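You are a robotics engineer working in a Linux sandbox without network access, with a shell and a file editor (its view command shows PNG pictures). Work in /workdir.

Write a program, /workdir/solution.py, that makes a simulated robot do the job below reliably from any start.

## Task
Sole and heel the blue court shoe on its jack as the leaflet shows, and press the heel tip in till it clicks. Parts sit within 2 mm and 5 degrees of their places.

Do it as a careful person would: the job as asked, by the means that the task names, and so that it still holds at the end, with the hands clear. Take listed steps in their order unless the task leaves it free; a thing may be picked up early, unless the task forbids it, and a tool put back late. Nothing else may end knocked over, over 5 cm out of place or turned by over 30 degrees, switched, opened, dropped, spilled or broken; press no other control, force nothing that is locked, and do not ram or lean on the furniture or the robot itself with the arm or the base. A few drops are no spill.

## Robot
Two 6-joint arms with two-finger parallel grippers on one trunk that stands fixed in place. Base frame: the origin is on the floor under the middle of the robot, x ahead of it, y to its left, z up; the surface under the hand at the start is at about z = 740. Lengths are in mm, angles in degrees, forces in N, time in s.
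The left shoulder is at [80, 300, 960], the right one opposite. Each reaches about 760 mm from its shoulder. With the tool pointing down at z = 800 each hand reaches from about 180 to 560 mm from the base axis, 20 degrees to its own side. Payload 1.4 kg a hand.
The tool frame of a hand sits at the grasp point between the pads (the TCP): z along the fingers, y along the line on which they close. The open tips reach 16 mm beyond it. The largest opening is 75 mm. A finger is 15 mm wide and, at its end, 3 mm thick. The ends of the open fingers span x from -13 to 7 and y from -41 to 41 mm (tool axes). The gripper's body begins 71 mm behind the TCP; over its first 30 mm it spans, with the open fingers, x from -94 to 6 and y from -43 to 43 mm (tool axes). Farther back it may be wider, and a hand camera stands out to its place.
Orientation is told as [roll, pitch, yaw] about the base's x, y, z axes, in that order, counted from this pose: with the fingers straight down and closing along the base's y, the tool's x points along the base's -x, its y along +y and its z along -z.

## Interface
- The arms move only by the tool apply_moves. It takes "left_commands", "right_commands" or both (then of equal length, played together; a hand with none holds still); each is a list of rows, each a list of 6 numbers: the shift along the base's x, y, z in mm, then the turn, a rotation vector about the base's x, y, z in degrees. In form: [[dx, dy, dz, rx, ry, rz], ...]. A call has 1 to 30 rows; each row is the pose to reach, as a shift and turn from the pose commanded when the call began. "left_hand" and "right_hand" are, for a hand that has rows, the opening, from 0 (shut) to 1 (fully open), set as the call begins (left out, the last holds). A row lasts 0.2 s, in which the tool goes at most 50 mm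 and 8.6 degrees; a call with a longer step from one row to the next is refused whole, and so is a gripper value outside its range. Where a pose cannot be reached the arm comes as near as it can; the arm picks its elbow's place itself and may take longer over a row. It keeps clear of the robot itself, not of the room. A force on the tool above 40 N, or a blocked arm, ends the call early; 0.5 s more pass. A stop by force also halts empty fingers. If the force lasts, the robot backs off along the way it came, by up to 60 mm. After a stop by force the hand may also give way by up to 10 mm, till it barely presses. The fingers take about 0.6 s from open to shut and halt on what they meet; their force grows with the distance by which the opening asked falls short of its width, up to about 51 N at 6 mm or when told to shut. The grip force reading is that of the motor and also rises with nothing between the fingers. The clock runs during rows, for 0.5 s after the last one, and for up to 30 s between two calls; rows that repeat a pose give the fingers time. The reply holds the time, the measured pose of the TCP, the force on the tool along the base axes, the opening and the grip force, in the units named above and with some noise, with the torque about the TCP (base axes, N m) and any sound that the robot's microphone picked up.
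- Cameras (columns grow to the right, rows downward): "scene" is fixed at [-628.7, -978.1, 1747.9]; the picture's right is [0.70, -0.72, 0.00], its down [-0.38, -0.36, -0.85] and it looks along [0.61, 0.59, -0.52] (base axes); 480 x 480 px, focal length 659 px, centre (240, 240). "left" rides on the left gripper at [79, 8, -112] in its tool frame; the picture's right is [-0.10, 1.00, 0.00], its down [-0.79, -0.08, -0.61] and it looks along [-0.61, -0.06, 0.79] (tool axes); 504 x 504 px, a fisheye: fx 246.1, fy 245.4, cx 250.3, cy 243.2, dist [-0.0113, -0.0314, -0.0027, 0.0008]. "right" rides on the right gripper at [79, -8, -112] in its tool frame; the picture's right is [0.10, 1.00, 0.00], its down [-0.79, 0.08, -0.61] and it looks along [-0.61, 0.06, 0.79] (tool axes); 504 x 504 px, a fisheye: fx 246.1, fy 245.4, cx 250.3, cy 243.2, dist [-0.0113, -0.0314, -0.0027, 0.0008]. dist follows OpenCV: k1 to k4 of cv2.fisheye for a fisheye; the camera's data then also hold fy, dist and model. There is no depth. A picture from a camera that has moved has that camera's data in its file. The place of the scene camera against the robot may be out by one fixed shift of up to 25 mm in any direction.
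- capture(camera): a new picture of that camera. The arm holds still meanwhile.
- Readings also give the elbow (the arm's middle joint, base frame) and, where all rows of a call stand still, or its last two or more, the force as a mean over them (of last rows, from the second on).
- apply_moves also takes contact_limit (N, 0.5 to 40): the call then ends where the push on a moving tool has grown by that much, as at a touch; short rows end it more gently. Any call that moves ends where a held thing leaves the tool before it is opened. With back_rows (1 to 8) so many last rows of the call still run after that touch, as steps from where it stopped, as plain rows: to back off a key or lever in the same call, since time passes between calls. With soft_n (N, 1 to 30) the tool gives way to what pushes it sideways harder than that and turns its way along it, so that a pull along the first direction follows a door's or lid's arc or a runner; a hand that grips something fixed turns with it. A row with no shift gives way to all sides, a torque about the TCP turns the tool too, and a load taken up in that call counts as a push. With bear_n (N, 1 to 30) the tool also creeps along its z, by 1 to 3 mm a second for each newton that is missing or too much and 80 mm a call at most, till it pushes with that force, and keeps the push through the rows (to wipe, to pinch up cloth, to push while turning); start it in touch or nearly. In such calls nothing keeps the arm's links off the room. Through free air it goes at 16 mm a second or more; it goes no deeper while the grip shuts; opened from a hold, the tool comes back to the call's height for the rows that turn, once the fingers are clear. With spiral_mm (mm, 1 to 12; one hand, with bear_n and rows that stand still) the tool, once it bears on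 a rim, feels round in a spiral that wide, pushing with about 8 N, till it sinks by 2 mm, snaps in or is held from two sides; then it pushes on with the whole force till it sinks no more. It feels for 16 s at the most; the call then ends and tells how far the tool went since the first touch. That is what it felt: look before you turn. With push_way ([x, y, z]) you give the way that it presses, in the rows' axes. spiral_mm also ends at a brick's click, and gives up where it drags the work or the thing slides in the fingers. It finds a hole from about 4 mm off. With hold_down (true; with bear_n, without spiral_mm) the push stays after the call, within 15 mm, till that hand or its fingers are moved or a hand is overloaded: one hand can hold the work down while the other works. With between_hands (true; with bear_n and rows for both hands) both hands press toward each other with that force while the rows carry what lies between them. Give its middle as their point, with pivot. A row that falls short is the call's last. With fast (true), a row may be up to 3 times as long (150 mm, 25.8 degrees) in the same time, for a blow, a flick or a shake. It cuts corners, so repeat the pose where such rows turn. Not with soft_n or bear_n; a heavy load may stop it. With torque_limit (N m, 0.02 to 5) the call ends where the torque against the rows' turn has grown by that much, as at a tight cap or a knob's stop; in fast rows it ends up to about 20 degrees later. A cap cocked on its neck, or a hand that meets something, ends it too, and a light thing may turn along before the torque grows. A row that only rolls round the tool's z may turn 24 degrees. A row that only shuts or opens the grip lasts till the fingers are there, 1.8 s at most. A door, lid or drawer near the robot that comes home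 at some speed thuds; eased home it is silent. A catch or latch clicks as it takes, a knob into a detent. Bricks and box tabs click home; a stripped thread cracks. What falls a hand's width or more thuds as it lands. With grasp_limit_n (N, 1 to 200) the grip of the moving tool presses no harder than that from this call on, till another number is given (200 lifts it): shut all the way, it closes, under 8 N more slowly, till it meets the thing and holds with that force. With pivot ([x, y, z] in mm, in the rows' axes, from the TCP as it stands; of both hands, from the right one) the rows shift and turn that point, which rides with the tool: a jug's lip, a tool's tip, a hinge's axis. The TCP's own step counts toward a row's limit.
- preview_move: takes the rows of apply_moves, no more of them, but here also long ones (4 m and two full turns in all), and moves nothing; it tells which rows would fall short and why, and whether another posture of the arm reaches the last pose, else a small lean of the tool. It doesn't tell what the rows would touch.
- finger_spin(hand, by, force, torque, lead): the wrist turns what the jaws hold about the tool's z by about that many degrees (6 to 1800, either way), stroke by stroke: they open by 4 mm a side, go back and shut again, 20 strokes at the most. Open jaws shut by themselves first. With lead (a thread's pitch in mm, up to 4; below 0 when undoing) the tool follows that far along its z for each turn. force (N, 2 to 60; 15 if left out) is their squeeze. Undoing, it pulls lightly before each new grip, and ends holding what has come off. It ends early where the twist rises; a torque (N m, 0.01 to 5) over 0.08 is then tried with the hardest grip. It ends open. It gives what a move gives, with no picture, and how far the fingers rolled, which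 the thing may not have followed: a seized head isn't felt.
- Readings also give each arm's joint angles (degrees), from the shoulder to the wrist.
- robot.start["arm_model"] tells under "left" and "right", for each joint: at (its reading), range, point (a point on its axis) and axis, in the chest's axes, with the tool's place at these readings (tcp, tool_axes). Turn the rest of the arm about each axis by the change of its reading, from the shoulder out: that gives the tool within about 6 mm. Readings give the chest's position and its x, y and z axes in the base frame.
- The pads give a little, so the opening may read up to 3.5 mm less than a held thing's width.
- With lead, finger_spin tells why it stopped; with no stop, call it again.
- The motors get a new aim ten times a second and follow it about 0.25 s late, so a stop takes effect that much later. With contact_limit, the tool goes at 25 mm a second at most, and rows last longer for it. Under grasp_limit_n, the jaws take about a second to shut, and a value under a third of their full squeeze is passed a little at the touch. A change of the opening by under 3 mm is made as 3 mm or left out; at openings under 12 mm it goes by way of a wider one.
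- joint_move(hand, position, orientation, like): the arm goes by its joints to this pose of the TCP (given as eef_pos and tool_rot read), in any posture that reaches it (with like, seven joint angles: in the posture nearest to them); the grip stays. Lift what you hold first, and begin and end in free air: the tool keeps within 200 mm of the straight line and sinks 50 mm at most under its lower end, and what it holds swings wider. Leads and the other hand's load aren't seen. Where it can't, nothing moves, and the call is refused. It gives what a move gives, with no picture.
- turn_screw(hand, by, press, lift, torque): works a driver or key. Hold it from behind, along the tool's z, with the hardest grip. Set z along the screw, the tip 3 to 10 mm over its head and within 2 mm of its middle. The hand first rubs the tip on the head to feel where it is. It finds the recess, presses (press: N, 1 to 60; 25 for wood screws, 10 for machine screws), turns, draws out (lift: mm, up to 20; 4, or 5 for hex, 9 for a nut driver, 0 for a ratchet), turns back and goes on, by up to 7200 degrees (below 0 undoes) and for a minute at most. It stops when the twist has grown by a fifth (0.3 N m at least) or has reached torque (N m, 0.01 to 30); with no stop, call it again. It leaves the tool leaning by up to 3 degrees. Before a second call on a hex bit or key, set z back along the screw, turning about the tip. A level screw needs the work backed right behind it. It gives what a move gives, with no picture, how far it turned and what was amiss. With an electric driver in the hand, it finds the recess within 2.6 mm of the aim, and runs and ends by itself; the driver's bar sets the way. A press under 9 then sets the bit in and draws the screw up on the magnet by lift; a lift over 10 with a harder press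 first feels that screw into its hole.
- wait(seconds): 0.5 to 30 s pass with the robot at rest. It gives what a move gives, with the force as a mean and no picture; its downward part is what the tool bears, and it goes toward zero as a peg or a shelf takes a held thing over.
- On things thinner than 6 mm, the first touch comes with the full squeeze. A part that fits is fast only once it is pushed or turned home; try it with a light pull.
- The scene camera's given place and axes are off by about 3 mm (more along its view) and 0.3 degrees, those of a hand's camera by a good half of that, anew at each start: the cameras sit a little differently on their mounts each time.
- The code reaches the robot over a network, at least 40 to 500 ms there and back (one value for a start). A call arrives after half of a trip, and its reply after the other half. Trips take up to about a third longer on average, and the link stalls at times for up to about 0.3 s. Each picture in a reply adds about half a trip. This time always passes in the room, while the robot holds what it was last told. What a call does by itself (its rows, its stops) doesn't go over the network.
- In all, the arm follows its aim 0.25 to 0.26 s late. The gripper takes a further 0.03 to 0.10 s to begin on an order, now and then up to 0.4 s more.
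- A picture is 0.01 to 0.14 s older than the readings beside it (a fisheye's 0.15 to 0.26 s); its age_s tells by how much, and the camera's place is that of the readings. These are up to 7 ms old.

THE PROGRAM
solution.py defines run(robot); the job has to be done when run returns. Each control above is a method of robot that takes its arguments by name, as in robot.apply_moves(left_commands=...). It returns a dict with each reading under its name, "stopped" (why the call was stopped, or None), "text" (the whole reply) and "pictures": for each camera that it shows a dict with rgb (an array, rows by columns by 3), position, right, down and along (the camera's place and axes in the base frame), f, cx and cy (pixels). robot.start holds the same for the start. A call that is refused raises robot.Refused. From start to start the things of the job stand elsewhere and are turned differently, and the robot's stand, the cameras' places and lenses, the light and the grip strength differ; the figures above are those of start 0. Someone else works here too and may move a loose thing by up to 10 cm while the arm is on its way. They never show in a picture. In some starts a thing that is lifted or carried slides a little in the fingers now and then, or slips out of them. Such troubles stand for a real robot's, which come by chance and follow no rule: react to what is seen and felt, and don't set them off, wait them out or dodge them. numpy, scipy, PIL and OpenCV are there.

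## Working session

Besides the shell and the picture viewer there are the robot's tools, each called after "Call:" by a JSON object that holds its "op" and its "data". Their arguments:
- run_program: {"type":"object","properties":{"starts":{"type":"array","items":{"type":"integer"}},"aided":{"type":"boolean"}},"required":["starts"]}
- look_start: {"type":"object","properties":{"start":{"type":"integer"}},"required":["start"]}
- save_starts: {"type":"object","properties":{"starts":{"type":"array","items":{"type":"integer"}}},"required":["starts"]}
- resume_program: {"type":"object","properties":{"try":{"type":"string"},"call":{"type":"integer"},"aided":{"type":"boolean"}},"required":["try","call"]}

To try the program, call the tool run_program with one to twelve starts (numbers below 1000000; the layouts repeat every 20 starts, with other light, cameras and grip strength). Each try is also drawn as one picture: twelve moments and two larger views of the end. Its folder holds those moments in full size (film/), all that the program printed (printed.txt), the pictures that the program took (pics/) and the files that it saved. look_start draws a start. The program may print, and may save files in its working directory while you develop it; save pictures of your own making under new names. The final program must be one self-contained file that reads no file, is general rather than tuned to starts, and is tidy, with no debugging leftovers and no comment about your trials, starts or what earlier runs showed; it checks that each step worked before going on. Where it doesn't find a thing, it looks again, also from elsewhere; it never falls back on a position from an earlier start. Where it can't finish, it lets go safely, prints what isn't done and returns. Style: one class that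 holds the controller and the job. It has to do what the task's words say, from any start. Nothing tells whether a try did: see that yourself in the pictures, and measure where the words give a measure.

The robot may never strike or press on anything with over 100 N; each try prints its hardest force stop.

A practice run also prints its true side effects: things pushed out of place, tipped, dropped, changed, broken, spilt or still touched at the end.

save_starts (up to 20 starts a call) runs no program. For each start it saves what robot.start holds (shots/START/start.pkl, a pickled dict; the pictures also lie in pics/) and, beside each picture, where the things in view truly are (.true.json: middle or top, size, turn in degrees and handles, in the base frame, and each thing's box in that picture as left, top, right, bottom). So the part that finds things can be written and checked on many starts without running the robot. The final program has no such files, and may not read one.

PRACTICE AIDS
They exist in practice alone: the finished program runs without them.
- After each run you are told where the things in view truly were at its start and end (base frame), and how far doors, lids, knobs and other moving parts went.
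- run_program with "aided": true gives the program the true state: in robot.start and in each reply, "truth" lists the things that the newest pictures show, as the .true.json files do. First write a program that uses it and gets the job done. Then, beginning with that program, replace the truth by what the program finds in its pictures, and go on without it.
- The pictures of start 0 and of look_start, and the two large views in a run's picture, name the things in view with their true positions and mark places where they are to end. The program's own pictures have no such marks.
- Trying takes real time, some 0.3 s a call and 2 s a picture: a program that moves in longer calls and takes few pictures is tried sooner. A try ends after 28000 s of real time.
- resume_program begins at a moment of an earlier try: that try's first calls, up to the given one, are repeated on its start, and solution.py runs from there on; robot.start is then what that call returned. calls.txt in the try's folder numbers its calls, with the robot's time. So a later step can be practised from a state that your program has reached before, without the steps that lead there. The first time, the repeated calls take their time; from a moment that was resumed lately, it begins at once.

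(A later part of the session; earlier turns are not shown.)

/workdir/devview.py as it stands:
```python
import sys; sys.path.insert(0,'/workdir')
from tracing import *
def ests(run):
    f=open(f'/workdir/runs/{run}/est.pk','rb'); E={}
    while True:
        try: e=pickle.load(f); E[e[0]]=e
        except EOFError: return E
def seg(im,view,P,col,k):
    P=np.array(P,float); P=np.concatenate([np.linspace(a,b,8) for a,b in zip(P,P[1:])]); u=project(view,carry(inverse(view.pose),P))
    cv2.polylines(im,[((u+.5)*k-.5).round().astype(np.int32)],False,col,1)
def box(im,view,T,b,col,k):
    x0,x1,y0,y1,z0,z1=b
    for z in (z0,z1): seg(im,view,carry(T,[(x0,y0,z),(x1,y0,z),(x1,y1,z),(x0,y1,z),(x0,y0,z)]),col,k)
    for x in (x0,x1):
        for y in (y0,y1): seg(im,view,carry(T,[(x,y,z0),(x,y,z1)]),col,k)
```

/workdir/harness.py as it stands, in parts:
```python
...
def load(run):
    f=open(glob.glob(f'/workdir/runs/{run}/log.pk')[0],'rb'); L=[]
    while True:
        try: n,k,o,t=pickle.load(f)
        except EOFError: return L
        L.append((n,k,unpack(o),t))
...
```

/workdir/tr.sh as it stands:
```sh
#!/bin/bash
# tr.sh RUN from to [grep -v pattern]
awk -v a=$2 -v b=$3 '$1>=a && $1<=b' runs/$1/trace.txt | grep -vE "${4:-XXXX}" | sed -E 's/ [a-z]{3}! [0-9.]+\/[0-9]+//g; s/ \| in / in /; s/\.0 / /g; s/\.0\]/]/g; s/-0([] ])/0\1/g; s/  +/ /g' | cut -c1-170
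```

```bash
cd /workdir && ./tr.sh 018_start54 203 262 "glide|travel|look . \| \|" | head -40 | cut -c1-160; echo; ./tr.sh 018_start49 74 110 "glide|travel|look . \| \|" | head -24 | cut -c1-160;
```

```text
203 slide l [0 -0.1 -3.9] miss [0 0 3.9] F [0 0 4]
204 look l sho 0.84/22 tre 0.67/144 in [1.9 0.1 1] [-2 0 0] off [0 0 1.8 0 -0.1 1.8] r[-0.2 -0.1 -0.2] | T [351 122 894] t1 h0
205 look r sho 0.55/46 tre 0.53/79 in [1.9 0.1 1] [-2 0 0] off [0 0 1.8 0 -0.1 1.9] r[-0.3 -0.1 -0.1] | T [351 122 894] t1 h0
205 RELEASE tread
206 fingers l 67.8 -> 67.8 0.0
207 slide l [0 0 35] miss [0.4 -0.2 -1.4] F [-1 0 1]
208 look l sho 0.66/42 tre 0.89/132 | at [345 125 890] t2 h-1 off [-0.3 0.4 -2.3 -0.3 0.3 -1.1] r[0.6 -1.9 0] | T [351 122 892] t0 h0
209 look r sho 0.54/54 tre 0.72/84 | at [344 124 890] t3 h-3 off [-0.5 -0.2 -1.7 -0.6 -1.7 -0.9] r[2.8 -1.4 -2.4] | T [351 122 892] t0 h0
209 MISHAP the tread does not seem to sit right
209 RETREAT
209 FIND tread
209 CONFIRM tread
212 look l sho 0.69/49 | | T [351 122 892] t0 h0
214 look l sho 0.71/60 | | T [351 122 892] t0 h0
216 look l sho 0.61/50 | | T [351 122 892] t0 h0
216 identify tread score 0.48/432 at [345 125 890] t2 h0 1.6s
218 look l | | T [351 122 892] t0 h0
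220 look l sho 0.81/40 | | T [351 122 892] t0 h0
222 look l | | T [351 122 892] t0 h0
222 identify tread score 0.29/210 at [274 11 765] t136 h84 2.6s
224 look l sho 0.90/12 | | T [351 122 892] t0 h0
226 look l | | T [351 122 892] t0 h0
228 look l | | T [351 122 892] t0 h0
228 identify tread score 0.25/225 at [263 296 764] t135 h108 2.5s
231 look r sho 0.62/52 | | T [351 122 892] t0 h0
233 look r sho 0.69/52 | | T [351 122 892] t0 h0
235 look r | | T [351 122 892] t0 h0
235 identify tread score 0.70/245 at [345 125 891] t5 h0 2.4s
235 CONFIRM tread
238 look l sho 0.71/58 | | T [351 122 892] t0 h0
240 look l sho 0.70/59 | | T [351 122 892] t0 h0
242 look l sho 0.71/52 | | T [351 122 892] t0 h0
242 identify tread score 0.78/565 at [345 125 891] t2 h0 1.7s
243 look l sho 0.70/50 tre 0.84/140 | at [345 125 891] t2 h0 off [-0.4 0 -1.7 -0.4 0.2 -0.6] r[1 -1.9 0.5] | T [351 122 892] t0 h0
243 ADVANCE tread
243 MOUNT heel clock 411.1 real 1372
243 ADVANCE heel
243 PICK heel left way [0.57 0.00 -0.82] close [0.00 1.00 0.00] at [-5 0 35] width 35.1
245 look l hee 0.91/154 | at [427 -156 756] t0 h-97 | T [435 -158 756] t0 h-96
247 look l hee 0.89/156 | at [427 -156 756] t0 h-97 | T [435 -158 756] t0 h-96

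74 look l sho 0.79/271 sha 0.70/159 in [0.7 -0.1 -1.3] [0 0 -1] off [0.8 -0.3 0.8 0.7 0 0.8] r[-0.2 0 -0.1] | T [465 120 865] t0 h0
75 look r sho 0.86/247 sha 0.61/132 in [0.7 -0.1 -1.3] [0 0 -1] off [0.7 -0.3 0.8 0.7 0 0.9] r[-0.1 0 -0.2] | T [465 119 865] t0 h0
75 RELEASE shank
76 fingers l 33.5 -> 33.5 0.2
77 slide l [0 0 35] miss [-0.6 0.2 -4.4] F [-1 1 -1]
78 look l sho 0.84/319 sha 0.71/170 | at [471 119 863] t0 h0 off [0.9 -0.3 0.1 0.8 -0.2 -0.2] r[-0.2 -0.1 0] | T [465 119 864] t0 h0
79 look r sho 0.83/284 sha 0.83/125 | at [471 120 863] t4 h-1 off [0.9 0.8 -0.3 0.6 0.5 -1.3] r[4.3 -0.5 -1] | T [465 119 864] t0 h0
79 MISHAP the shank does not seem to sit right
79 RETREAT
80 slide l [0 0 45] miss [0.2 0 0.4] F [-2 0 -1]
80 FIND shank
80 CONFIRM shank
83 look l sho 0.77/347 | | T [465 119 864] t0 h0
85 look l sho 0.79/423 | | T [465 119 864] t0 h0
87 look l sho 0.81/295 | | T [465 119 864] t0 h0
87 identify shank score 0.54/540 at [471 119 864] t2 h0 2.2s
89 look l | | T [465 119 864] t0 h0
91 look l sho 0.53/303 | | T [465 119 864] t0 h0
93 look l sho 0.55/146 | | T [465 119 864] t0 h0
93 identify shank score 0.47/360 at [470 138 866] t10 h8 3.6s
93 CONFIRM shank
95 look l sho 0.82/344 | | T [465 119 864] t0 h0
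97 look l sho 0.73/388 | | T [465 119 864] t0 h0
99 look l sho 0.81/305 | | T [465 119 864] t0 h0
```

```bash
cd /workdir && ./tr.sh 018_start45 346 400 "glide|travel|look . \| \|" | head -40 | cut -c1-160; cat src/c_vision.py | sed -n '1,290p' | grep -nE "^def " 
```

```text
349 look l sho 0.71/12 pla 0.56/42 in [1.2 0.1 1.3] [-1 0 0] off [0.4 0.1 7.4 0.4 0.1 7.4] r[-0.1 0 0] | T [467 -30 892] t0 h0
350 look r pla 0.89/98 in [1.2 0.1 1.4] [-1 0 0] off [-0.1 0.6 7.5 -0.1 0.6 7.4] r[-0.2 0.3 0] | T [467 -30 892] t0 h0
351 slide r [0.1 -0.6 -9.5] miss [1.8 1.2 5.3] F [2 1 1]
352 look l pla 0.55/42 in [1.2 0 1.4] [-1 0 0] off [1.9 1.4 3.3 1.9 1.4 3.4] r[0.3 -0.4 -0.1] | T [468 -29 888] t1 h0
353 look r pla 0.91/98 in [1.3 0.1 1.5] [-1 -1 0] off [1.5 1.8 3.3 1.5 1.7 3.3] r[0.2 0.1 -0.1] | T [468 -29 888] t1 h0
354 slide r [-1.5 -1.7 -5.3] miss [1.4 1.5 5.2] F [3 2 1]
355 look l pla 0.55/42 in [1.3 0.1 1.6] [-1 -1 0] off [1.5 1.7 3.4 1.5 1.8 3.5] r[0.3 -0.2 0.1] | T [468 -29 888] t1 h0
356 look r pla 0.90/98 in [1.3 0.1 1.6] [-1 -1 0] off [1.4 1.8 3.4 1.4 1.8 3.5] r[0.4 -0.2 0.1] | T [468 -29 888] t1 h0
356 RELEASE plate
357 fingers r 45.3 -> 45.4 0.0
358 slide r [0 0 35] miss [-0.5 -0.4 -0.4] F [-4 -2 -1]
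359 look l sho 0.61/21 pla 0.80/67 | at [466 -32 887] t7 h-1 off [1.2 1.3 2.7 1.2 1.1 2.8] r[-7.6 -0.3 -0.4] | T [468 -29 887] t9 h0
360 look r pla 0.75/99 | at [465 -31 887] t8 h0 off [0.5 1.7 2.8 0.5 1.7 2.7] r[-8.3 0.1 0.1] | T [468 -29 887] t9 h0
360 MISHAP the plate does not seem to sit right
360 RETREAT
360 FIND plate
360 CONFIRM plate
363 look r sho 0.52/29 | | T [468 -29 887] t9 h0
365 look r | | T [468 -29 887] t9 h0
367 look r sho 0.71/27 | | T [468 -29 887] t9 h0
367 identify plate score 0.81/334 at [466 -31 887] t8 h0 1.3s
368 look r pla 0.85/112 | at [466 -31 886] t8 h0 off [0.8 1.6 2.7 0.8 1.8 2.6] r[-8.6 0.1 0.4] | T [468 -29 887] t9 h0
368 ADVANCE plate
369 PICK plate left way [0.38 0.00 -0.92] close [0.00 1.00 0.00] at [-5 0 43] width 34.9
371 look l pla 0.76/96 | at [465 -31 887] t8 h0 off [0.3 1.4 3.2 0.3 1.7 3] r[-8.6 0.4 0.6] | T [468 -29 887] t9 h0
373 look l sho 0.55/24 pla 0.91/97 | at [466 -31 887] t8 h0 off [0.6 1.5 3.1 0.6 1.8 2.7] r[-8.6 0.7 0.6] | T [468 -29 887] t9 h0
374 fingers l 45.9 -> 45.6 0.1
376 look l pla 0.93/97 | at [466 -31 887] t8 h0 off [0.8 1.6 2.9 0.8 1.8 2.5] r[-8.6 0.9 0.5] | T [468 -29 887] t9 h0
378 look l pla 0.91/98 | at [466 -31 887] t8 h0 off [0.8 1.6 2.9 0.8 1.8 2.5] r[-8.6 0.9 0.4] | T [468 -29 887] t9 h0
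379 fingers l 0 -> 34.3 51.9
380 slide l [0 5.1 34.6] miss [-0.7 -2.1 -3.5] F [0 -1 -1]
381 look l sho 0.72/40 pla 0.82/94 in [0.3 -0.2 0.8] [0 0 0] off [0 5 33.5 0 5.2 33.3] r[-8.6 0.4 0.4] | T [467 -26 917] t8 h0
381 ADVANCE plate
381 FIT plate shoe
383 look l sho 0.62/27 pla 0.82/94 in [0.4 -0.2 0.6] [0 0 0] off [1.3 -0.1 31.4 1.3 -0.1 31.6] r[-0.7 -0.3 0] | T [468 -31 916] t1 h0
386 look l pla 0.83/94 in [0.5 -0.1 0.5] [0 0 0] off [-2 -2.4 11.4 -2 -2.5 11.2] r[0.3 0.4 -0.3] | T [464 -33 896] t1 h-1
387 look r sho 0.80/57 in [0.5 -0.1 0.5] [0 0 0] off [-2 -2.4 11.4 -2 -2.5 11.2] r[0.3 0.4 -0.3] | T [464 -33 896] t1 h-1
388 slide l [1.9 2.5 -0.9] miss [-1.3 -1.7 -1.1] F [2 -2 0]
389 look l pla 0.87/95 in [0.5 -0.1 0.6] [0 0 0] off [-1.7 -2 9.2 -1.7 -2 9.1] r[0.1 0.2 -0.1] | T [464 -33 894] t1 h0
390 look r sho 0.87/53 in [0.5 -0.1 0.6] [0 0 0] off [-1.7 -2 9.2 -1.7 -2.1 9.1] r[0.1 0.2 -0.1] | T [464 -33 894] t1 h0
13:def prepare(picture):
21:def project(view, points):
28:def sample(image, pixels):
33:def in_picture(view, pixels):
39:def behind(points, triangles, slack=1.2):
48:def covered(view, points, name=None):
64:def outline(view, name, shape_, pose):
86:def match(view, edge, reach):
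109:def evidence(view, name, body, pose, reach):
124:def refine(views, name, body, pose, doubt, reaches=(2.2, 1.5, 1.1, 1)):
135:def blurred(view, width):
142:def standing_out(name, step):
146:def contrast(view, name, pose, twists, width):
159:def blur_of(view, name, pose, doubt):
166:def close_in(view, name, pose, doubt, random):
180:def search(view, name, pose, doubt, random, tries=3):
190:def doubt_about(name, pose, shift, degrees):
196:def weigh(views, name, pose):
209:def blobs(views, name, grid, free):
229:def silhouette(views, name, poses, width):
251:def trial_turns(name, square, random, count=4000):
260:def look_alikes(name):
267:def anneal(views, name, spot, poses, random):
```

```bash
cd /workdir && sed -n '64,135p;180,208p' src/c_vision.py; ./tr.sh 018_start49 99 112 "glide|travel|look . \| \|" | cut -c1-160; python3 show.py 018_start49 78,79,83,85,87,95 shank,shoe 260
```

```text
def outline(view, name, shape_, pose):
    """The edge points of a thing that a picture should show: pixels, outward normals, weights and slopes by the twist."""
    T = inverse(view.pose) @ pose
    R, points = T[:3, :3], carry(T, shape_.points)
    facing = (shape_.normals * (inverse(T)[:3, 3] - shape_.points)).sum(2) > 0
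    border = facing[0] != facing[1]
    i = np.flatnonzero((border | (shape_.sharp & facing.all(0))) & (points[:, 2] > 20))
    i = i[in_picture(view, project(view, points[i]))]
    i = i[~behind(points[i], carry(T, shape_.triangles))]
    exposed = ~covered(view, points[i], name)
    i, share = i[exposed], exposed.sum() / max(1, len(i))
    pixels = project(view, points[i])
    slope = np.stack([project(view, points[i] + .01 * axis) - pixels for axis in R.T], 2) / .01
    along, outward = ((slope @ way[i, :, None])[..., 0] for way in (shape_.along, shape_.outward))
    normals = unit(along)[:, ::-1] * [1, -1]
    normals *= np.where((normals * outward).sum(1) < 0, -1, 1)[:, None]
    clear = border[i] | (shape_.kind[i] == MARK)
    weight = shape_.weight[i] * np.minimum(1, np.linalg.norm(along, axis=1) * shape_.length[i] / 2.2) * np.where(clear, 1, .5)
    return Record(index=i, share=share, pixels=pixels, normals=normals, weight=weight, clear=clear, bold=clear & (shape_.kind[i] != PLAIN),
                  slope=np.concatenate([slope, -slope @ skew(shape_.points[i])], 2))


def match(view, edge, reach):
    """For each edge point the way to the picture's edge along its normal, how distinct that is and its polarity."""
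    n, t = edge.normals, edge.normals[:, ::-1] * [1, -1]
    s = np.arange(-np.ceil(2.5 * reach + 1), np.ceil(2.5 * reach + 1) + .1, .5)
    line = edge.pixels[:, None] + s[:, None] * n[:, None]
    gx, gy = (sum(sample(g, line + k * t[:, None]) for k in (-.8, .8)) / 2 for g in view.slopes)
    across, aside = (gx * way[:, 0, None, None] + gy * way[:, 1, None, None] for way in (n, t))
    strength = np.linalg.norm(across, axis=2)
    before, peak, after = strength[:, :-2], strength[:, 1:-1], strength[:, 2:]
    is_peak = (peak >= before) & (peak > after)
    place = s[1:-1] + is_peak * .25 * (before - after) / np.minimum(before - 2 * peak + after, -1e-6)
    merit = np.maximum(peak - .8 * np.linalg.norm(aside, axis=2)[:, 1:-1], 0) ** 2 * is_peak
    merit = merit / (merit + 4) * np.sqrt(peak / (strength.max(1, keepdims=True) + 1e-6))
    gap, shift = (way @ edge.pixels.T - (way * edge.pixels).sum(1)[:, None] for way in (n, t))
    twin = (np.abs(shift) < 2) & (np.abs(n @ n.T) > .85) & (np.abs(gap) > .35 + .3 * np.abs(shift))
    low, high = np.where(twin & (gap < 0), gap, -99).max(1), np.where(twin & (gap > 0), gap, 99).min(1)
    if reach < 1.6:
        merit *= (place > low[:, None] / 2) & (place < high[:, None] / 2)
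    best = np.arange(len(n)), (merit * np.exp(-.5 * (place / reach) ** 2)).argmax(1)
    return Record(way=place[best], merit=merit[best], alone=np.clip((np.minimum(-low, high) - .5) / 2.5, .1, 1),
                  polarity=np.tanh(across[:, 1:-1, 0][best] / 15))


def evidence(view, name, body, pose, reach):
    """What the edges of one picture within this reach tell about a thing's twist, and how well they fit."""
    edge = outline(view, name, body, pose)
    if len(edge.index) < 8:
        return Record(curvature=np.zeros((6, 6)), pull=np.zeros(6), quality=0, points=0, share=0)
    found = match(view, edge, reach)
    weight = edge.weight * found.merit * found.alone / (1 + (found.way / (.7 * reach)) ** 2) ** 2 / .8 ** 2
    A = np.c_[(edge.normals[:, None] @ edge.slope)[:, 0], found.polarity, edge.clear]
    H, g = A.T @ (A * weight[:, None]), A.T @ (weight * found.way)
    glare = H[:6, 6:] @ np.linalg.inv(H[6:, 6:] + np.diag([1 / .3 ** 2, 1 / .15 ** 2]))
    hits, counted = np.minimum(1, found.merit / .6) * np.exp(-(found.way / 1.2) ** 2), edge.weight * edge.clear
    return Record(curvature=H[:6, :6] - glare @ H[6:, :6], pull=g[:6] - glare @ g[6:],
                  quality=counted @ hits / (counted.sum() + 1), points=counted.sum(), share=edge.share)


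def refine(views, name, body, pose, doubt, reaches=(2.2, 1.5, 1.1, 1)):
    """The pose that best fits the edges near a guess, with what the pictures tell about it."""
    moved = np.zeros(6)
    for reach in reaches:
        fits = [evidence(view, name, body, pose, reach) for view in views]
        curvature, pull = sum(fit.curvature for fit in fits), sum(fit.pull for fit in fits)
        step = np.linalg.solve(np.eye(6) + doubt @ curvature, doubt @ pull - moved)
        pose, moved = pose @ screw(step), moved + step
    return Record(**{**vars(fits[0]), 'pose': pose, 'curvature': curvature, 'pull': pull - curvature @ step})


def blurred(view, width):
def search(view, name, pose, doubt, random, tries=3):
    """The best fit of a thing within the doubt about its pose."""
    fits = [refine([view], name, MESH[name], pose, doubt)]
    if blur_of(view, name, pose, doubt) > 1.2:
        while len(fits) <= tries and not any(fit.quality > .82 for fit in fits):
            start = close_in(view, name, pose, doubt, random)
            fits.append(refine([view], name, MESH[name], start, doubt, (3, 2.2, 1.5, 1.1, 1)))
    return max(fits, key=lambda fit: fit.quality * fit.points / (fit.points + 5))


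def doubt_about(name, pose, shift, degrees):
    """Covariance of a thing's twist, from the spread of its middle and its turn along the axes that pose is given in."""
    A = adjoint(frame(MESH[name].middle, pose[:3, :3].T))
    return A @ np.diag(spread(shift, degrees) ** 2) @ A.T


def weigh(views, name, pose):
    """Follow one guess through several pictures: the pose that they agree on, and how well it fits them."""
    size, slack = size_of(name), doubt_about(name, pose, 1, .4)
    doubt = doubt_about(name, pose, 3, 300 / size + 1)
    joint = refine(views, name, MESH[name], pose, doubt, (5, 4, 3, 3, 2.2, 2.2, 1.5))
    doubt = np.linalg.inv(np.linalg.inv(doubt) + joint.curvature / 4) + slack
    fits = [refine([view], name, MESH[name], joint.pose, doubt, (2, 1.2, 1)) for view in views]
    points = np.array([fit.points for fit in fits])
    scores = np.array([min(1, fit.share + .2) * (.7 * fit.quality + .3 * contrast(view, name, fit.pose, np.zeros((1, 6)), 2)[0])
                       for fit, view in zip(fits, views)])
    return Record(pose=joint.pose, doubt=doubt, score=points @ scores / (points.sum() + 4), points=points.sum(), views=views)


99 look l sho 0.81/305 | | T [465 119 864] t0 h0
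99 identify shank score 0.61/590 at [471 119 863] t2 h1 2.2s
100 look l sho 0.86/276 sha 0.73/136 | at [471 120 864] t2 h0 off [0.2 -0.3 0.3 0.2 -0.1 0.2] r[-2.2 -0.1 0.5] | T [465 119 864] t0 h0
100 ADVANCE shank
100 MOUNT cork clock 211.8 real 602
100 ADVANCE cork
100 PICK cork left way [0.09 -0.00 -1.00] close [0.05 1.00 0.00] at [-149 1 41] width 58.3
102 look l sho 0.87/40 cor 0.88/147 | at [363 2 759] t0 h0 | T [357 2 759] t0 h0
104 look l cor 0.82/153 | at [363 2 759] t0 h0 | T [357 2 759] t0 h0
105 fingers l 69.3 -> 69 0.1
107 look l cor 0.83/157 | at [363 2 759] t0 h0 | T [357 2 759] t0 h0
109 look l cor 0.82/159 | at [363 2 759] t0 h0 | T [357 2 759] t0 h0
110 fingers l 0 -> 57 52.4
111 slide l [0 0 35] miss [-0.1 1 -3.1] F [0 1 -2]
112 look l cor 0.76/153 in [1.1 0 1.6] [1 0 0] | T [357 3 791] t1 h0
112 ADVANCE cork
112 FIT cork shoe
```

View /workdir/v/a.png

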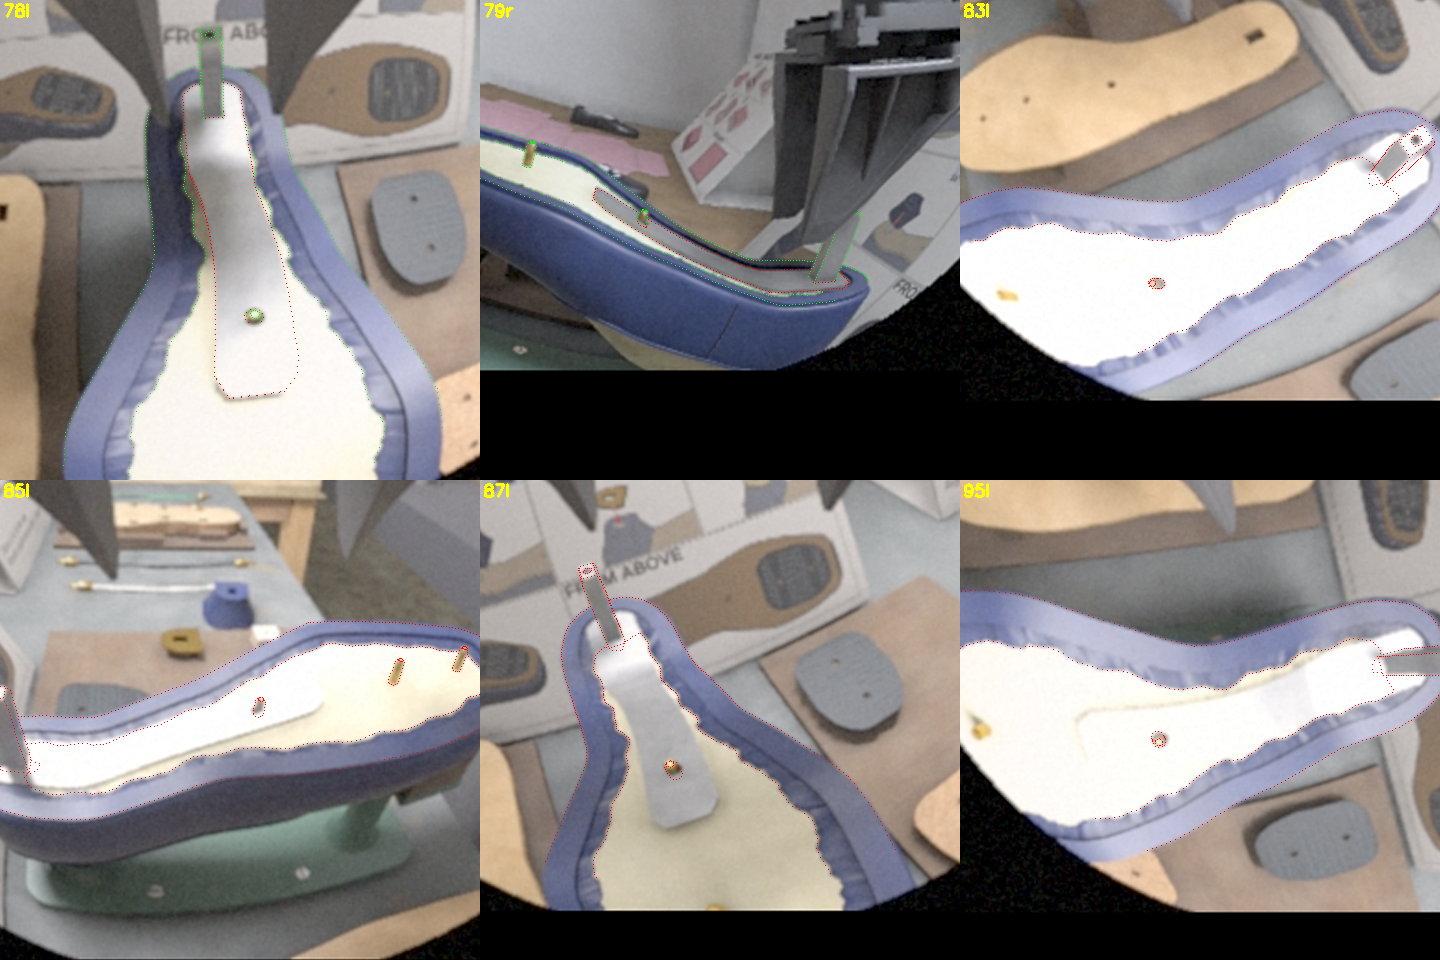

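```bash
cd /workdir && sed -n '1,63p;135,180p' src/c_vision.py; cat sub.py
```

```text
# ---------------------------------------------------------------- fitting shapes to pictures

TINT = {  # weights of log red, green and blue under which a thing stands out from the bench
    'shoe': (.7, .3, -.3), 'shank': (.2, .4, .4), 'cork': (1, .2, -.4), 'sole': (1, .2, -.4), 'tread': (-2, 0, 1.6),
    'heel': (-.8, -.8, 1.5), 'plate': (.8, .6, -.8), 'tip': (-.9, -.3, .2), 'holder': (.4, .4, .2)}
STANCES = {  # pitch angles at which a part can lie
    'shank': (0, -22, 165), 'cork': (0, 180), 'sole': (0, -12, 166), 'tread': (0, 180), 'heel': (0, 180, -105),
    'plate': (0,), 'tip': (0, -34, 180)}


def prepare(picture):
    rgb = picture['rgb'].astype(np.float32)
    mixed = cv2.GaussianBlur(rgb @ np.float32([(.35, .5, .15), (.7, -.6, -.1), (-.25, -.45, .7)]).T, (0, 0), .7)
    return Record(focal=np.array([picture['f'], picture['fy']]), centre=np.array([picture['cx'], picture['cy']]) + .5,
                  bend=np.r_[np.flip(picture['dist']), 1], tones={0: np.log(rgb + 20)}, pose=None, solids={}, balls=None,
                  slopes=[cv2.Scharr(mixed, -1, *way, scale=1 / 32) for way in ((1, 0), (0, 1))])


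def project(view, points):
    r = np.hypot(points[..., 0], points[..., 1]) + 1e-9
    angle = np.arctan2(r, points[..., 2])
    radius = angle * np.polyval(view.bend, np.minimum(angle, 1.3) ** 2)
    return points[..., :2] * (radius / r)[..., None] * view.focal + view.centre


def sample(image, pixels):
    u = pixels.astype(np.float32)
    return cv2.remap(image, u[..., 0], u[..., 1], cv2.INTER_LINEAR, borderMode=cv2.BORDER_REPLICATE)


def in_picture(view, pixels):
    """Which pixels lie in the lens's circle and are not covered by the gripper's body."""
    u, v = np.moveaxis(pixels - view.centre, -1, 0)
    return (np.hypot(u, v) < 236) & ((v < 52) | (np.abs(u) > 175))


def behind(points, triangles, slack=1.2):
    """Which points (camera frame) lie behind one of the triangles."""
    a, b, c = triangles.astype(np.float32).swapaxes(0, 1)
    volume = (np.cross(a, b) * c).sum(1)
    u, v, w = (points.astype(np.float32) @ (np.cross(p, q) * np.sign(volume)[:, None]).T for p, q in ((a, b), (b, c), (c, a)))
    nearer = (1 - slack / np.linalg.norm(points, axis=1)).astype(np.float32)[:, None]
    return ((u > 0) & (v > 0) & (w > 0) & ((u + v + w) * nearer > np.abs(volume))).any(1)


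def covered(view, points, name=None):
    """Which points (camera frame) are hidden by the other things or by the other arm."""
    ray, far = unit(points), np.linalg.norm(points, axis=1)
    if not len(points):
        return far > 0
    along = np.minimum(ray @ view.balls[:, :3].T, far[:, None])
    hidden = (((ray[:, None] * along[..., None] - view.balls[:, :3]) ** 2).sum(2) < view.balls[:, 3] ** 2).any(1)
    for other, triangles in view.solids.items():
        corners = unit(triangles.reshape(-1, 3))
        middle = unit(corners.mean(0))
        near = ~hidden & (ray @ middle > (corners @ middle).min())
        if other != name and near.any():
            hidden[near] = behind(points[near], triangles)
    return hidden


def blurred(view, width):
    level = int(width / .75)
    if level not in view.tones:
        view.tones[level] = cv2.GaussianBlur(view.tones[0], (0, 0), level * .4)
    return view.tones[level]


def standing_out(name, step):
    return .6 * np.tanh(step @ np.float32(TINT[name]) / .4) + .4 * np.tanh(np.sqrt((step * step) @ np.float32([1, 1, 1])) / .5)


def contrast(view, name, pose, twists, width):
    """How well a thing stands out by its tint, for each of many small twists of its pose."""
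    edge = outline(view, name, MESH[name], pose)
    i = np.flatnonzero(edge.bold)
    if len(i) < 6:
        return np.zeros(len(twists))
    i = i[::len(i) // 70 + 1]
    points, out = MESH[name].points[edge.index[i]], edge.normals[i] * width
    pixels = project(view, carry(inverse(view.pose) @ pose, points + twists[:, None, :3] - points @ skew(twists[:, 3:])))
    score = standing_out(name, sample(blurred(view, width), pixels - out) - sample(blurred(view, width), pixels + out))
    return score @ edge.weight[i] / (edge.weight[i].sum() + 3)


def blur_of(view, name, pose, doubt):
    """By how many pixels a thing's edges may be off."""
    edge = outline(view, name, MESH[name], pose)
    A = (edge.normals[:, None] @ edge.slope)[:, 0]
    return np.sqrt(((A @ doubt) * A).sum() / max(1, len(A)))


def close_in(view, name, pose, doubt, random):
    """Narrow a vague pose down by trying many poses, till its edges are within reach."""
    for _ in range(6):
        blur = blur_of(view, name, pose, doubt)
        if blur < 1.5:
            break
        draws = random.normal(size=(1000, 6))
        twists = draws @ np.linalg.cholesky(doubt + np.diag(spread(.01, .01) ** 2)).T
        score = contrast(view, name, pose, twists, np.clip(blur / 1.8, 1.5, 9)) - .004 * (draws ** 2).sum(1)
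        best = twists[np.argsort(-score)[:25]]
        pose, doubt = pose @ screw(best[:8].mean(0)), np.cov(best.T) + .08 * doubt
    return pose


def search(view, name, pose, doubt, random, tries=3):
def sub(p,a,b):
    p=p if '/' in p or p.endswith('.py') else __import__('glob').glob(f'/workdir/src/{p}_*.py')[0]
    s=open(p).read(); assert s.count(a)==1,(p,a,s.count(a)); open(p,'w').write(s.replace(a,b))
```

```bash
cd /workdir && cat > /tmp/q5.py <<'E'
import sys,glob,pickle,re,numpy as np
np.set_printoptions(suppress=True,precision=0)
for run in sorted(glob.glob('/workdir/runs/01[3-8]_*')):
    try: f=open(run+'/log.pk','rb')
    except OSError: continue
    i=0; last={}; touched=set(); shoe=None; out=[]
    while True:
        try: n,k,o,t=pickle.load(f)
        except Exception: break
        for t in o.get('truth',[]):
            if 'centre' not in t: continue
            c=np.array(t['centre']); nm=t['name']
            if 'shoe' in nm and 'unsoled' in nm: shoe=c
            if nm in last and nm not in touched and np.linalg.norm(c-last[nm][0])>6:
                near=min(np.linalg.norm(np.array(pos[h])-c) for h in pos)
                if near>55 or abs(c[2]-last[nm][0][2])<2: out.append('%d %s %s h%.0f -> %s t%.0f h%.0f near %.0f'%(i,nm,last[nm][0]-shoe*[1,1,0],last[nm][1],c-shoe*[1,1,0],t.get('tilt',0),t['yaw'],near))
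                touched.add(nm)
            last[nm]=(c,t['yaw'])
        if 'left_eef_pos' in o: pos={h:o[h+'_eef_pos'] for h in('left','right')}
        i+=1
    print(run[-12:],i,*out,sep='\n   ' if out else ' ')
E
python3 /tmp/q5.py 2>&1 | grep -B1 "\->" | grep -v "^--" | head -50
```

```text
(no output)
```

```bash
cd /workdir && sed -i 's/if near>55 or abs(c\[2\]-last\[nm\]\[0\]\[2\])<2/if abs(c[2]-last[nm][0][2])<12/' /tmp/q5.py && python3 /tmp/q5.py 2>&1 | tail -32; ./tr.sh 018_start58 36 72 "glide|travel|look . \| \|" | cut -c1-150
```

```text
Traceback (most recent call last):
  File "/tmp/q5.py", line 18, in <module>
    last[nm]=(c,t['yaw'])
                ~^^^^^^^
KeyError: 'yaw'
36 look l sho 0.63/65 sha 0.91/108 | at [554 206 779] t0 h2 | T [554 200 779] t0 h2
38 look l sho 0.67/53 sha 0.86/90 | at [554 206 779] t0 h2 | T [554 200 779] t0 h2
39 fingers l 30.2 -> 30.4 0.0
41 look l sho 0.82/45 sha 0.90/57 | at [554 206 779] t0 h2 | T [554 200 779] t0 h2
43 look l sho 0.79/44 | at [554 206 779] t0 h2 | T [554 200 779] t0 h2
44 slide l [0.1 -0.8 45] miss [-1.3 0.1 -1.4] F [1 0 -1]
44 MISHAP the shank is not seen where it was
44 RETREAT
44 FIND shank
44 CONFIRM shank
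46 look l | | T [554 200 779] t0 h2
48 look l | | T [554 200 779] t0 h2
50 look l sho 0.66/49 | | T [554 200 779] t0 h2
50 identify shank score 0.90/634 at [554 206 779] t0 h2 1.9s
51 look l sho 0.62/49 sha 0.93/190 | at [554 206 779] t0 h2 | T [554 200 779] t0 h2
51 ADVANCE shank
51 PICK shank left way [0.57 -0.05 -0.82] close [0.05 1.00 -0.02] at [-88 -4 30] width 19.2
53 look l sho 0.56/52 sha 0.86/100 | at [554 206 779] t0 h2 | T [554 200 779] t0 h2
55 look l sho 0.54/37 sha 0.85/90 | at [554 206 779] t0 h2 | T [554 200 779] t0 h2
56 fingers l 30.2 -> 30.4 0.1
58 look l sho 0.82/13 sha 0.81/88 | at [554 206 779] t0 h2 | T [554 200 779] t0 h2
60 look l sha 0.67/77 | at [554 206 779] t0 h2 | T [554 200 779] t0 h2
61 fingers l 0 -> 18 55.9
62 slide l [0 0.8 35] miss [-2.2 0 -2.8] F [-1 0 -2]
63 look l sho 0.58/46 sha 0.67/63 in [0.2 0.2 0.4] [0 0 0] | T [552 200 812] t0 h2
63 ADVANCE shank
63 FIT shank shoe
65 look l sho 0.81/346 in [0.1 0.2 0.5] [0 0 0] off [-3.2 1.6 69.5 -3.2 2.4 69.5] r[0 0 -0.5] | T [562 -29 933] t0 h-1
65 MISHAP the shank is not seen where it was
65 RETREAT
65 FIND_IN_HAND shank
67 look r sho 0.82/319 sha 0.56/153 in [0.3 0.3 0.1] [0 0 0] off [-2.7 1.4 69.1 -2.7 2.2 69.1] r[0 0 -0.5] | T [562 -29 933] t0 h-1
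69 look r sho 0.89/293 sha 0.81/136 in [0.2 0.3 0.3] [1 0 0] off [-2.8 1.5 69.2 -2.8 2.1 69.3] r[0.3 0 -0.5] | T [562 -29 933] t0 h0
70 look l sho 0.82/346 in [0.2 0.3 0.3] [1 0 0] off [-2.9 1.4 69.4 -2.9 2 69.4] r[0.2 0 -0.5] | T [562 -29 933] t0 h0
70 identify shank score 0.56/355 at [561 -23 932] t0 h-1 2.6s
71 look l sho 0.82/346 in [0.2 0.3 0.3] [1 0 0] off [-2.9 1.4 69.4 -3 2 69.4] r[0.2 0 -0.5] | T [562 -29 933] t0 h0
72 look r sho 0.87/312 sha 0.80/137 in [0.2 0.3 0.2] [1 0 0] off [-2.9 1.3 69.4 -2.9 2 69.4] r[0.3 0 -0.5] | T [562 -29 933] t0 h0
72 ADVANCE shank
```

```bash
cd /workdir && sed -i "s/if 'centre' not in t: continue/if 'centre' not in t or 'yaw' not in t: continue/" /tmp/q5.py && python3 /tmp/q5.py 2>&1 | tail -42;  python3 show.py 018_start58 41,43,65 shank 300
```

```text
Traceback (most recent call last):
  File "/tmp/q5.py", line 15, in <module>
    near=min(np.linalg.norm(np.array(pos[h])-c) for h in pos)
                                                         ^^^
NameError: name 'pos' is not defined. Did you mean: 'pow'?
```

View /workdir/v/a.png

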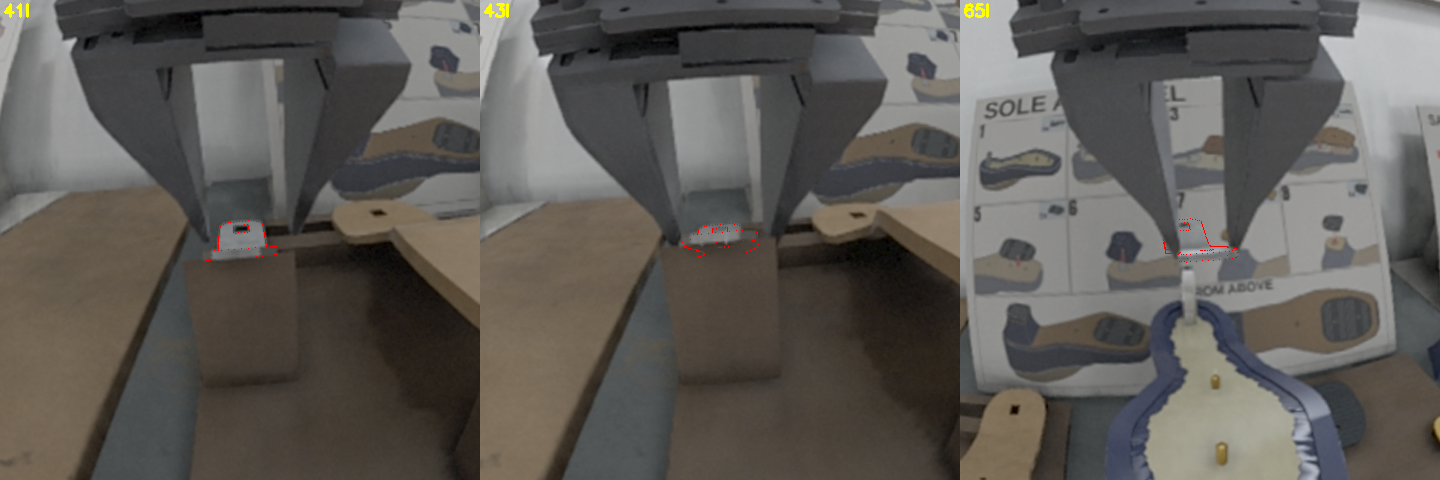

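```bash
cd /workdir && sed -i "s/i=0; last={}/pos={'a':[0,0,0]}; i=0; last={}/" /tmp/q5.py && python3 /tmp/q5.py 2>&1 | tail -52
```

```text
Traceback (most recent call last):
  File "/tmp/q5.py", line 16, in <module>
    if abs(c[2]-last[nm][0][2])<12: out.append('%d %s %s h%.0f -> %s t%.0f h%.0f near %.0f'%(i,nm,last[nm][0]-shoe*[1,1,0],last[nm][1],c-shoe*[1,1,0],t.get('tilt',0),t['yaw'],near))
                                                                                                              ~~~~^~~~~~~~
TypeError: can't multiply sequence by non-int of type 'NoneType'
```

```bash
cd /workdir && sed -i "s/shoe=None/shoe=np.zeros(3)/; s/if 'shoe' in nm and 'unsoled' in nm: shoe=c/if nm=='unsoled court shoe': shoe=c/" /tmp/q5.py && python3 /tmp/q5.py 2>&1 | tail -52
```

```text
   0 black strap end [ 121. -385.  746.] h-90 -> [-101. -385.  746.] t90 h-90 near 914
   2 white strap end [  98. -325.  746.] h-89 -> [ -78. -325.  746.] t90 h-91 near 317
/018_start41
   523
   0 white strap end [ 473. -354.  746.] h-90 -> [ 297. -354.  746.] t90 h-90 near 878
   0 black strap end [ 496. -414.  746.] h-90 -> [ 274. -414.  746.] t90 h-90 near 896
/018_start42
   568
   0 white strap end [ 397. -254.  746.] h-90 -> [ 573. -254.  746.] t90 h-90 near 974
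   0 black strap end [ 374. -314.  746.] h-90 -> [ 596. -314.  746.] t90 h-90 near 1005
/018_start43
   419
   1 black strap end [-101. -385.  746.] h-90 -> [ 121. -385.  746.] t90 h-90 near 261
   5 white strap end [ -78. -325.  746.] h-90 -> [  98. -325.  746.] t90 h-90 near 214
/018_start44
   487
   0 white strap end [ 447. -254.  746.] h-90 -> [ 623. -254.  746.] t90 h-89 near 1005
   1 black strap end [-101. -385.  746.] h-90 -> [ 121. -385.  746.] t90 h-90 near 286
/018_start45
   549
   0 white strap end [ 473. -354.  746.] h-90 -> [ 297. -354.  746.] t90 h-90 near 878
   0 black strap end [ 496. -414.  746.] h-90 -> [ 274. -414.  746.] t90 h-90 near 896
   255 block heel [  62. -202.  764.] h179 -> [  52. -202.  764.] t0 h176 near 24
/018_start48
   559
   0 white strap end [ 347. -354.  746.] h-90 -> [ 523. -354.  746.] t90 h-90 near 977
   2 black strap end [-101. -385.  746.] h-90 -> [ 121. -385.  746.] t90 h-90 near 231
/018_start49
   479
   0 black strap end [-101. -385.  746.] h-90 -> [ 121. -385.  746.] t90 h-90 near 961
   0 white strap end [ -78. -325.  746.] h-90 -> [  98. -325.  746.] t90 h-90 near 934
/018_start51
   481
   0 white strap end [ 397. -304.  746.] h-90 -> [ 573. -304.  746.] t90 h-90 near 989
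   1 black strap end [-101. -385.  746.] h-90 -> [ 121. -385.  746.] t90 h-90 near 250
/018_start54
   386
   0 black strap end [-101. -385.  746.] h-90 -> [ 121. -385.  746.] t90 h-90 near 961
   0 white strap end [ -78. -325.  746.] h-90 -> [  98. -325.  746.] t90 h-90 near 934
/018_start55
   585
   0 black strap end [-101. -385.  746.] h-90 -> [ 121. -385.  746.] t90 h-90 near 991
   0 white strap end [ -78. -325.  746.] h-90 -> [  98. -325.  746.] t90 h-90 near 963
/018_start56
   785
   0 white strap end [ 347. -304.  746.] h-90 -> [ 523. -304.  746.] t90 h-90 near 960
   0 black strap end [ 324. -364.  746.] h-90 -> [ 546. -364.  746.] t90 h-90 near 994
   447 leaflet [221.  -1. 873.] h-90 -> [222. 664. 873.] t0 h-90 near 655
/018_start58
   591
   1 white strap end [ -49. -323.  746.] h-91 -> [ 127. -326.  746.] t90 h-91 near 293
   2 black strap end [-101. -385.  746.] h-90 -> [ 121. -385.  746.] t90 h-90 near 304
```

```bash
cd /workdir && sed -i "s/if nm in last and nm not in touched/if any(w in nm for w in('shank','leather sole','cork','tread','heel')) and nm in last and nm not in touched/" /tmp/q5.py && python3 /tmp/q5.py 2>&1 | grep -B2 "\->" | grep -v "^--" | tail -40
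```

```text
s/015_start0
   661
   292 heel tip [-104. -282.  750.] h-155 -> [ -63. -263.  750.] t180 h-167 near 40
/018_start45
   549
   255 block heel [  62. -202.  764.] h179 -> [  52. -202.  764.] t0 h176 near 24
```

```bash
cd /workdir && sed -i "s/if abs(c\[2\]-last\[nm\]\[0\]\[2\])<12:/if near>75:/" /tmp/q5.py && python3 /tmp/q5.py 2>&1 | grep -B2 "\->" | grep -v "^--" | tail -30; for r in runs/018_*; do echo $r $(grep -m1 -E "identify tip" $r/trace.txt | cut -d' ' -f5-12) '|' $(grep -m1 -E "identify heel" $r/trace.txt | cut -d' ' -f8-12); done
```

```text
runs/018_start41 score 0.71/63 at [240 -242 761] t57 h152 | [433 -272 764] t0 h-6
runs/018_start42 score 0.68/165 at [318 -111 752] t43 h-108 | [556 -192 755] t174 h91
runs/018_start43 score 0.63/185 at [347 -263 762] t34 h-22 | [478 -350 758] t0 h53
runs/018_start44 score 0.74/103 at [568 -226 750] t34 h75 | [410 -207 754] t0 h179
runs/018_start45 score 0.66/66 at [254 -228 763] t23 h-93 | [434 -233 764] t0 h-2
runs/018_start48 score 0.61/99 at [373 -311 743] t176 h131 | [459 -323 756] t0 h-84
runs/018_start49 score 0.66/222 at [330 -58 761] t145 h-171 | [372 -150 755] t0 h82
runs/018_start51 score 0.72/132 at [398 -228 754] t26 h-165 | [535 -233 760] t10 h-38
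runs/018_start54 score 0.82/158 at [351 -102 755] t17 h-59 | [427 -156 754] t0 h-97
runs/018_start55 score 0.75/134 at [468 -161 754] t34 h-83 | [537 -83 764] t0 h-1
runs/018_start56 score 0.81/165 at [386 -244 753] t33 h-176 | [493 -246 761] t9 h-43
runs/018_start58 score 0.46/144 at [629 -112 761] t49 h78 | [604 -288 756] t0 h-114
```

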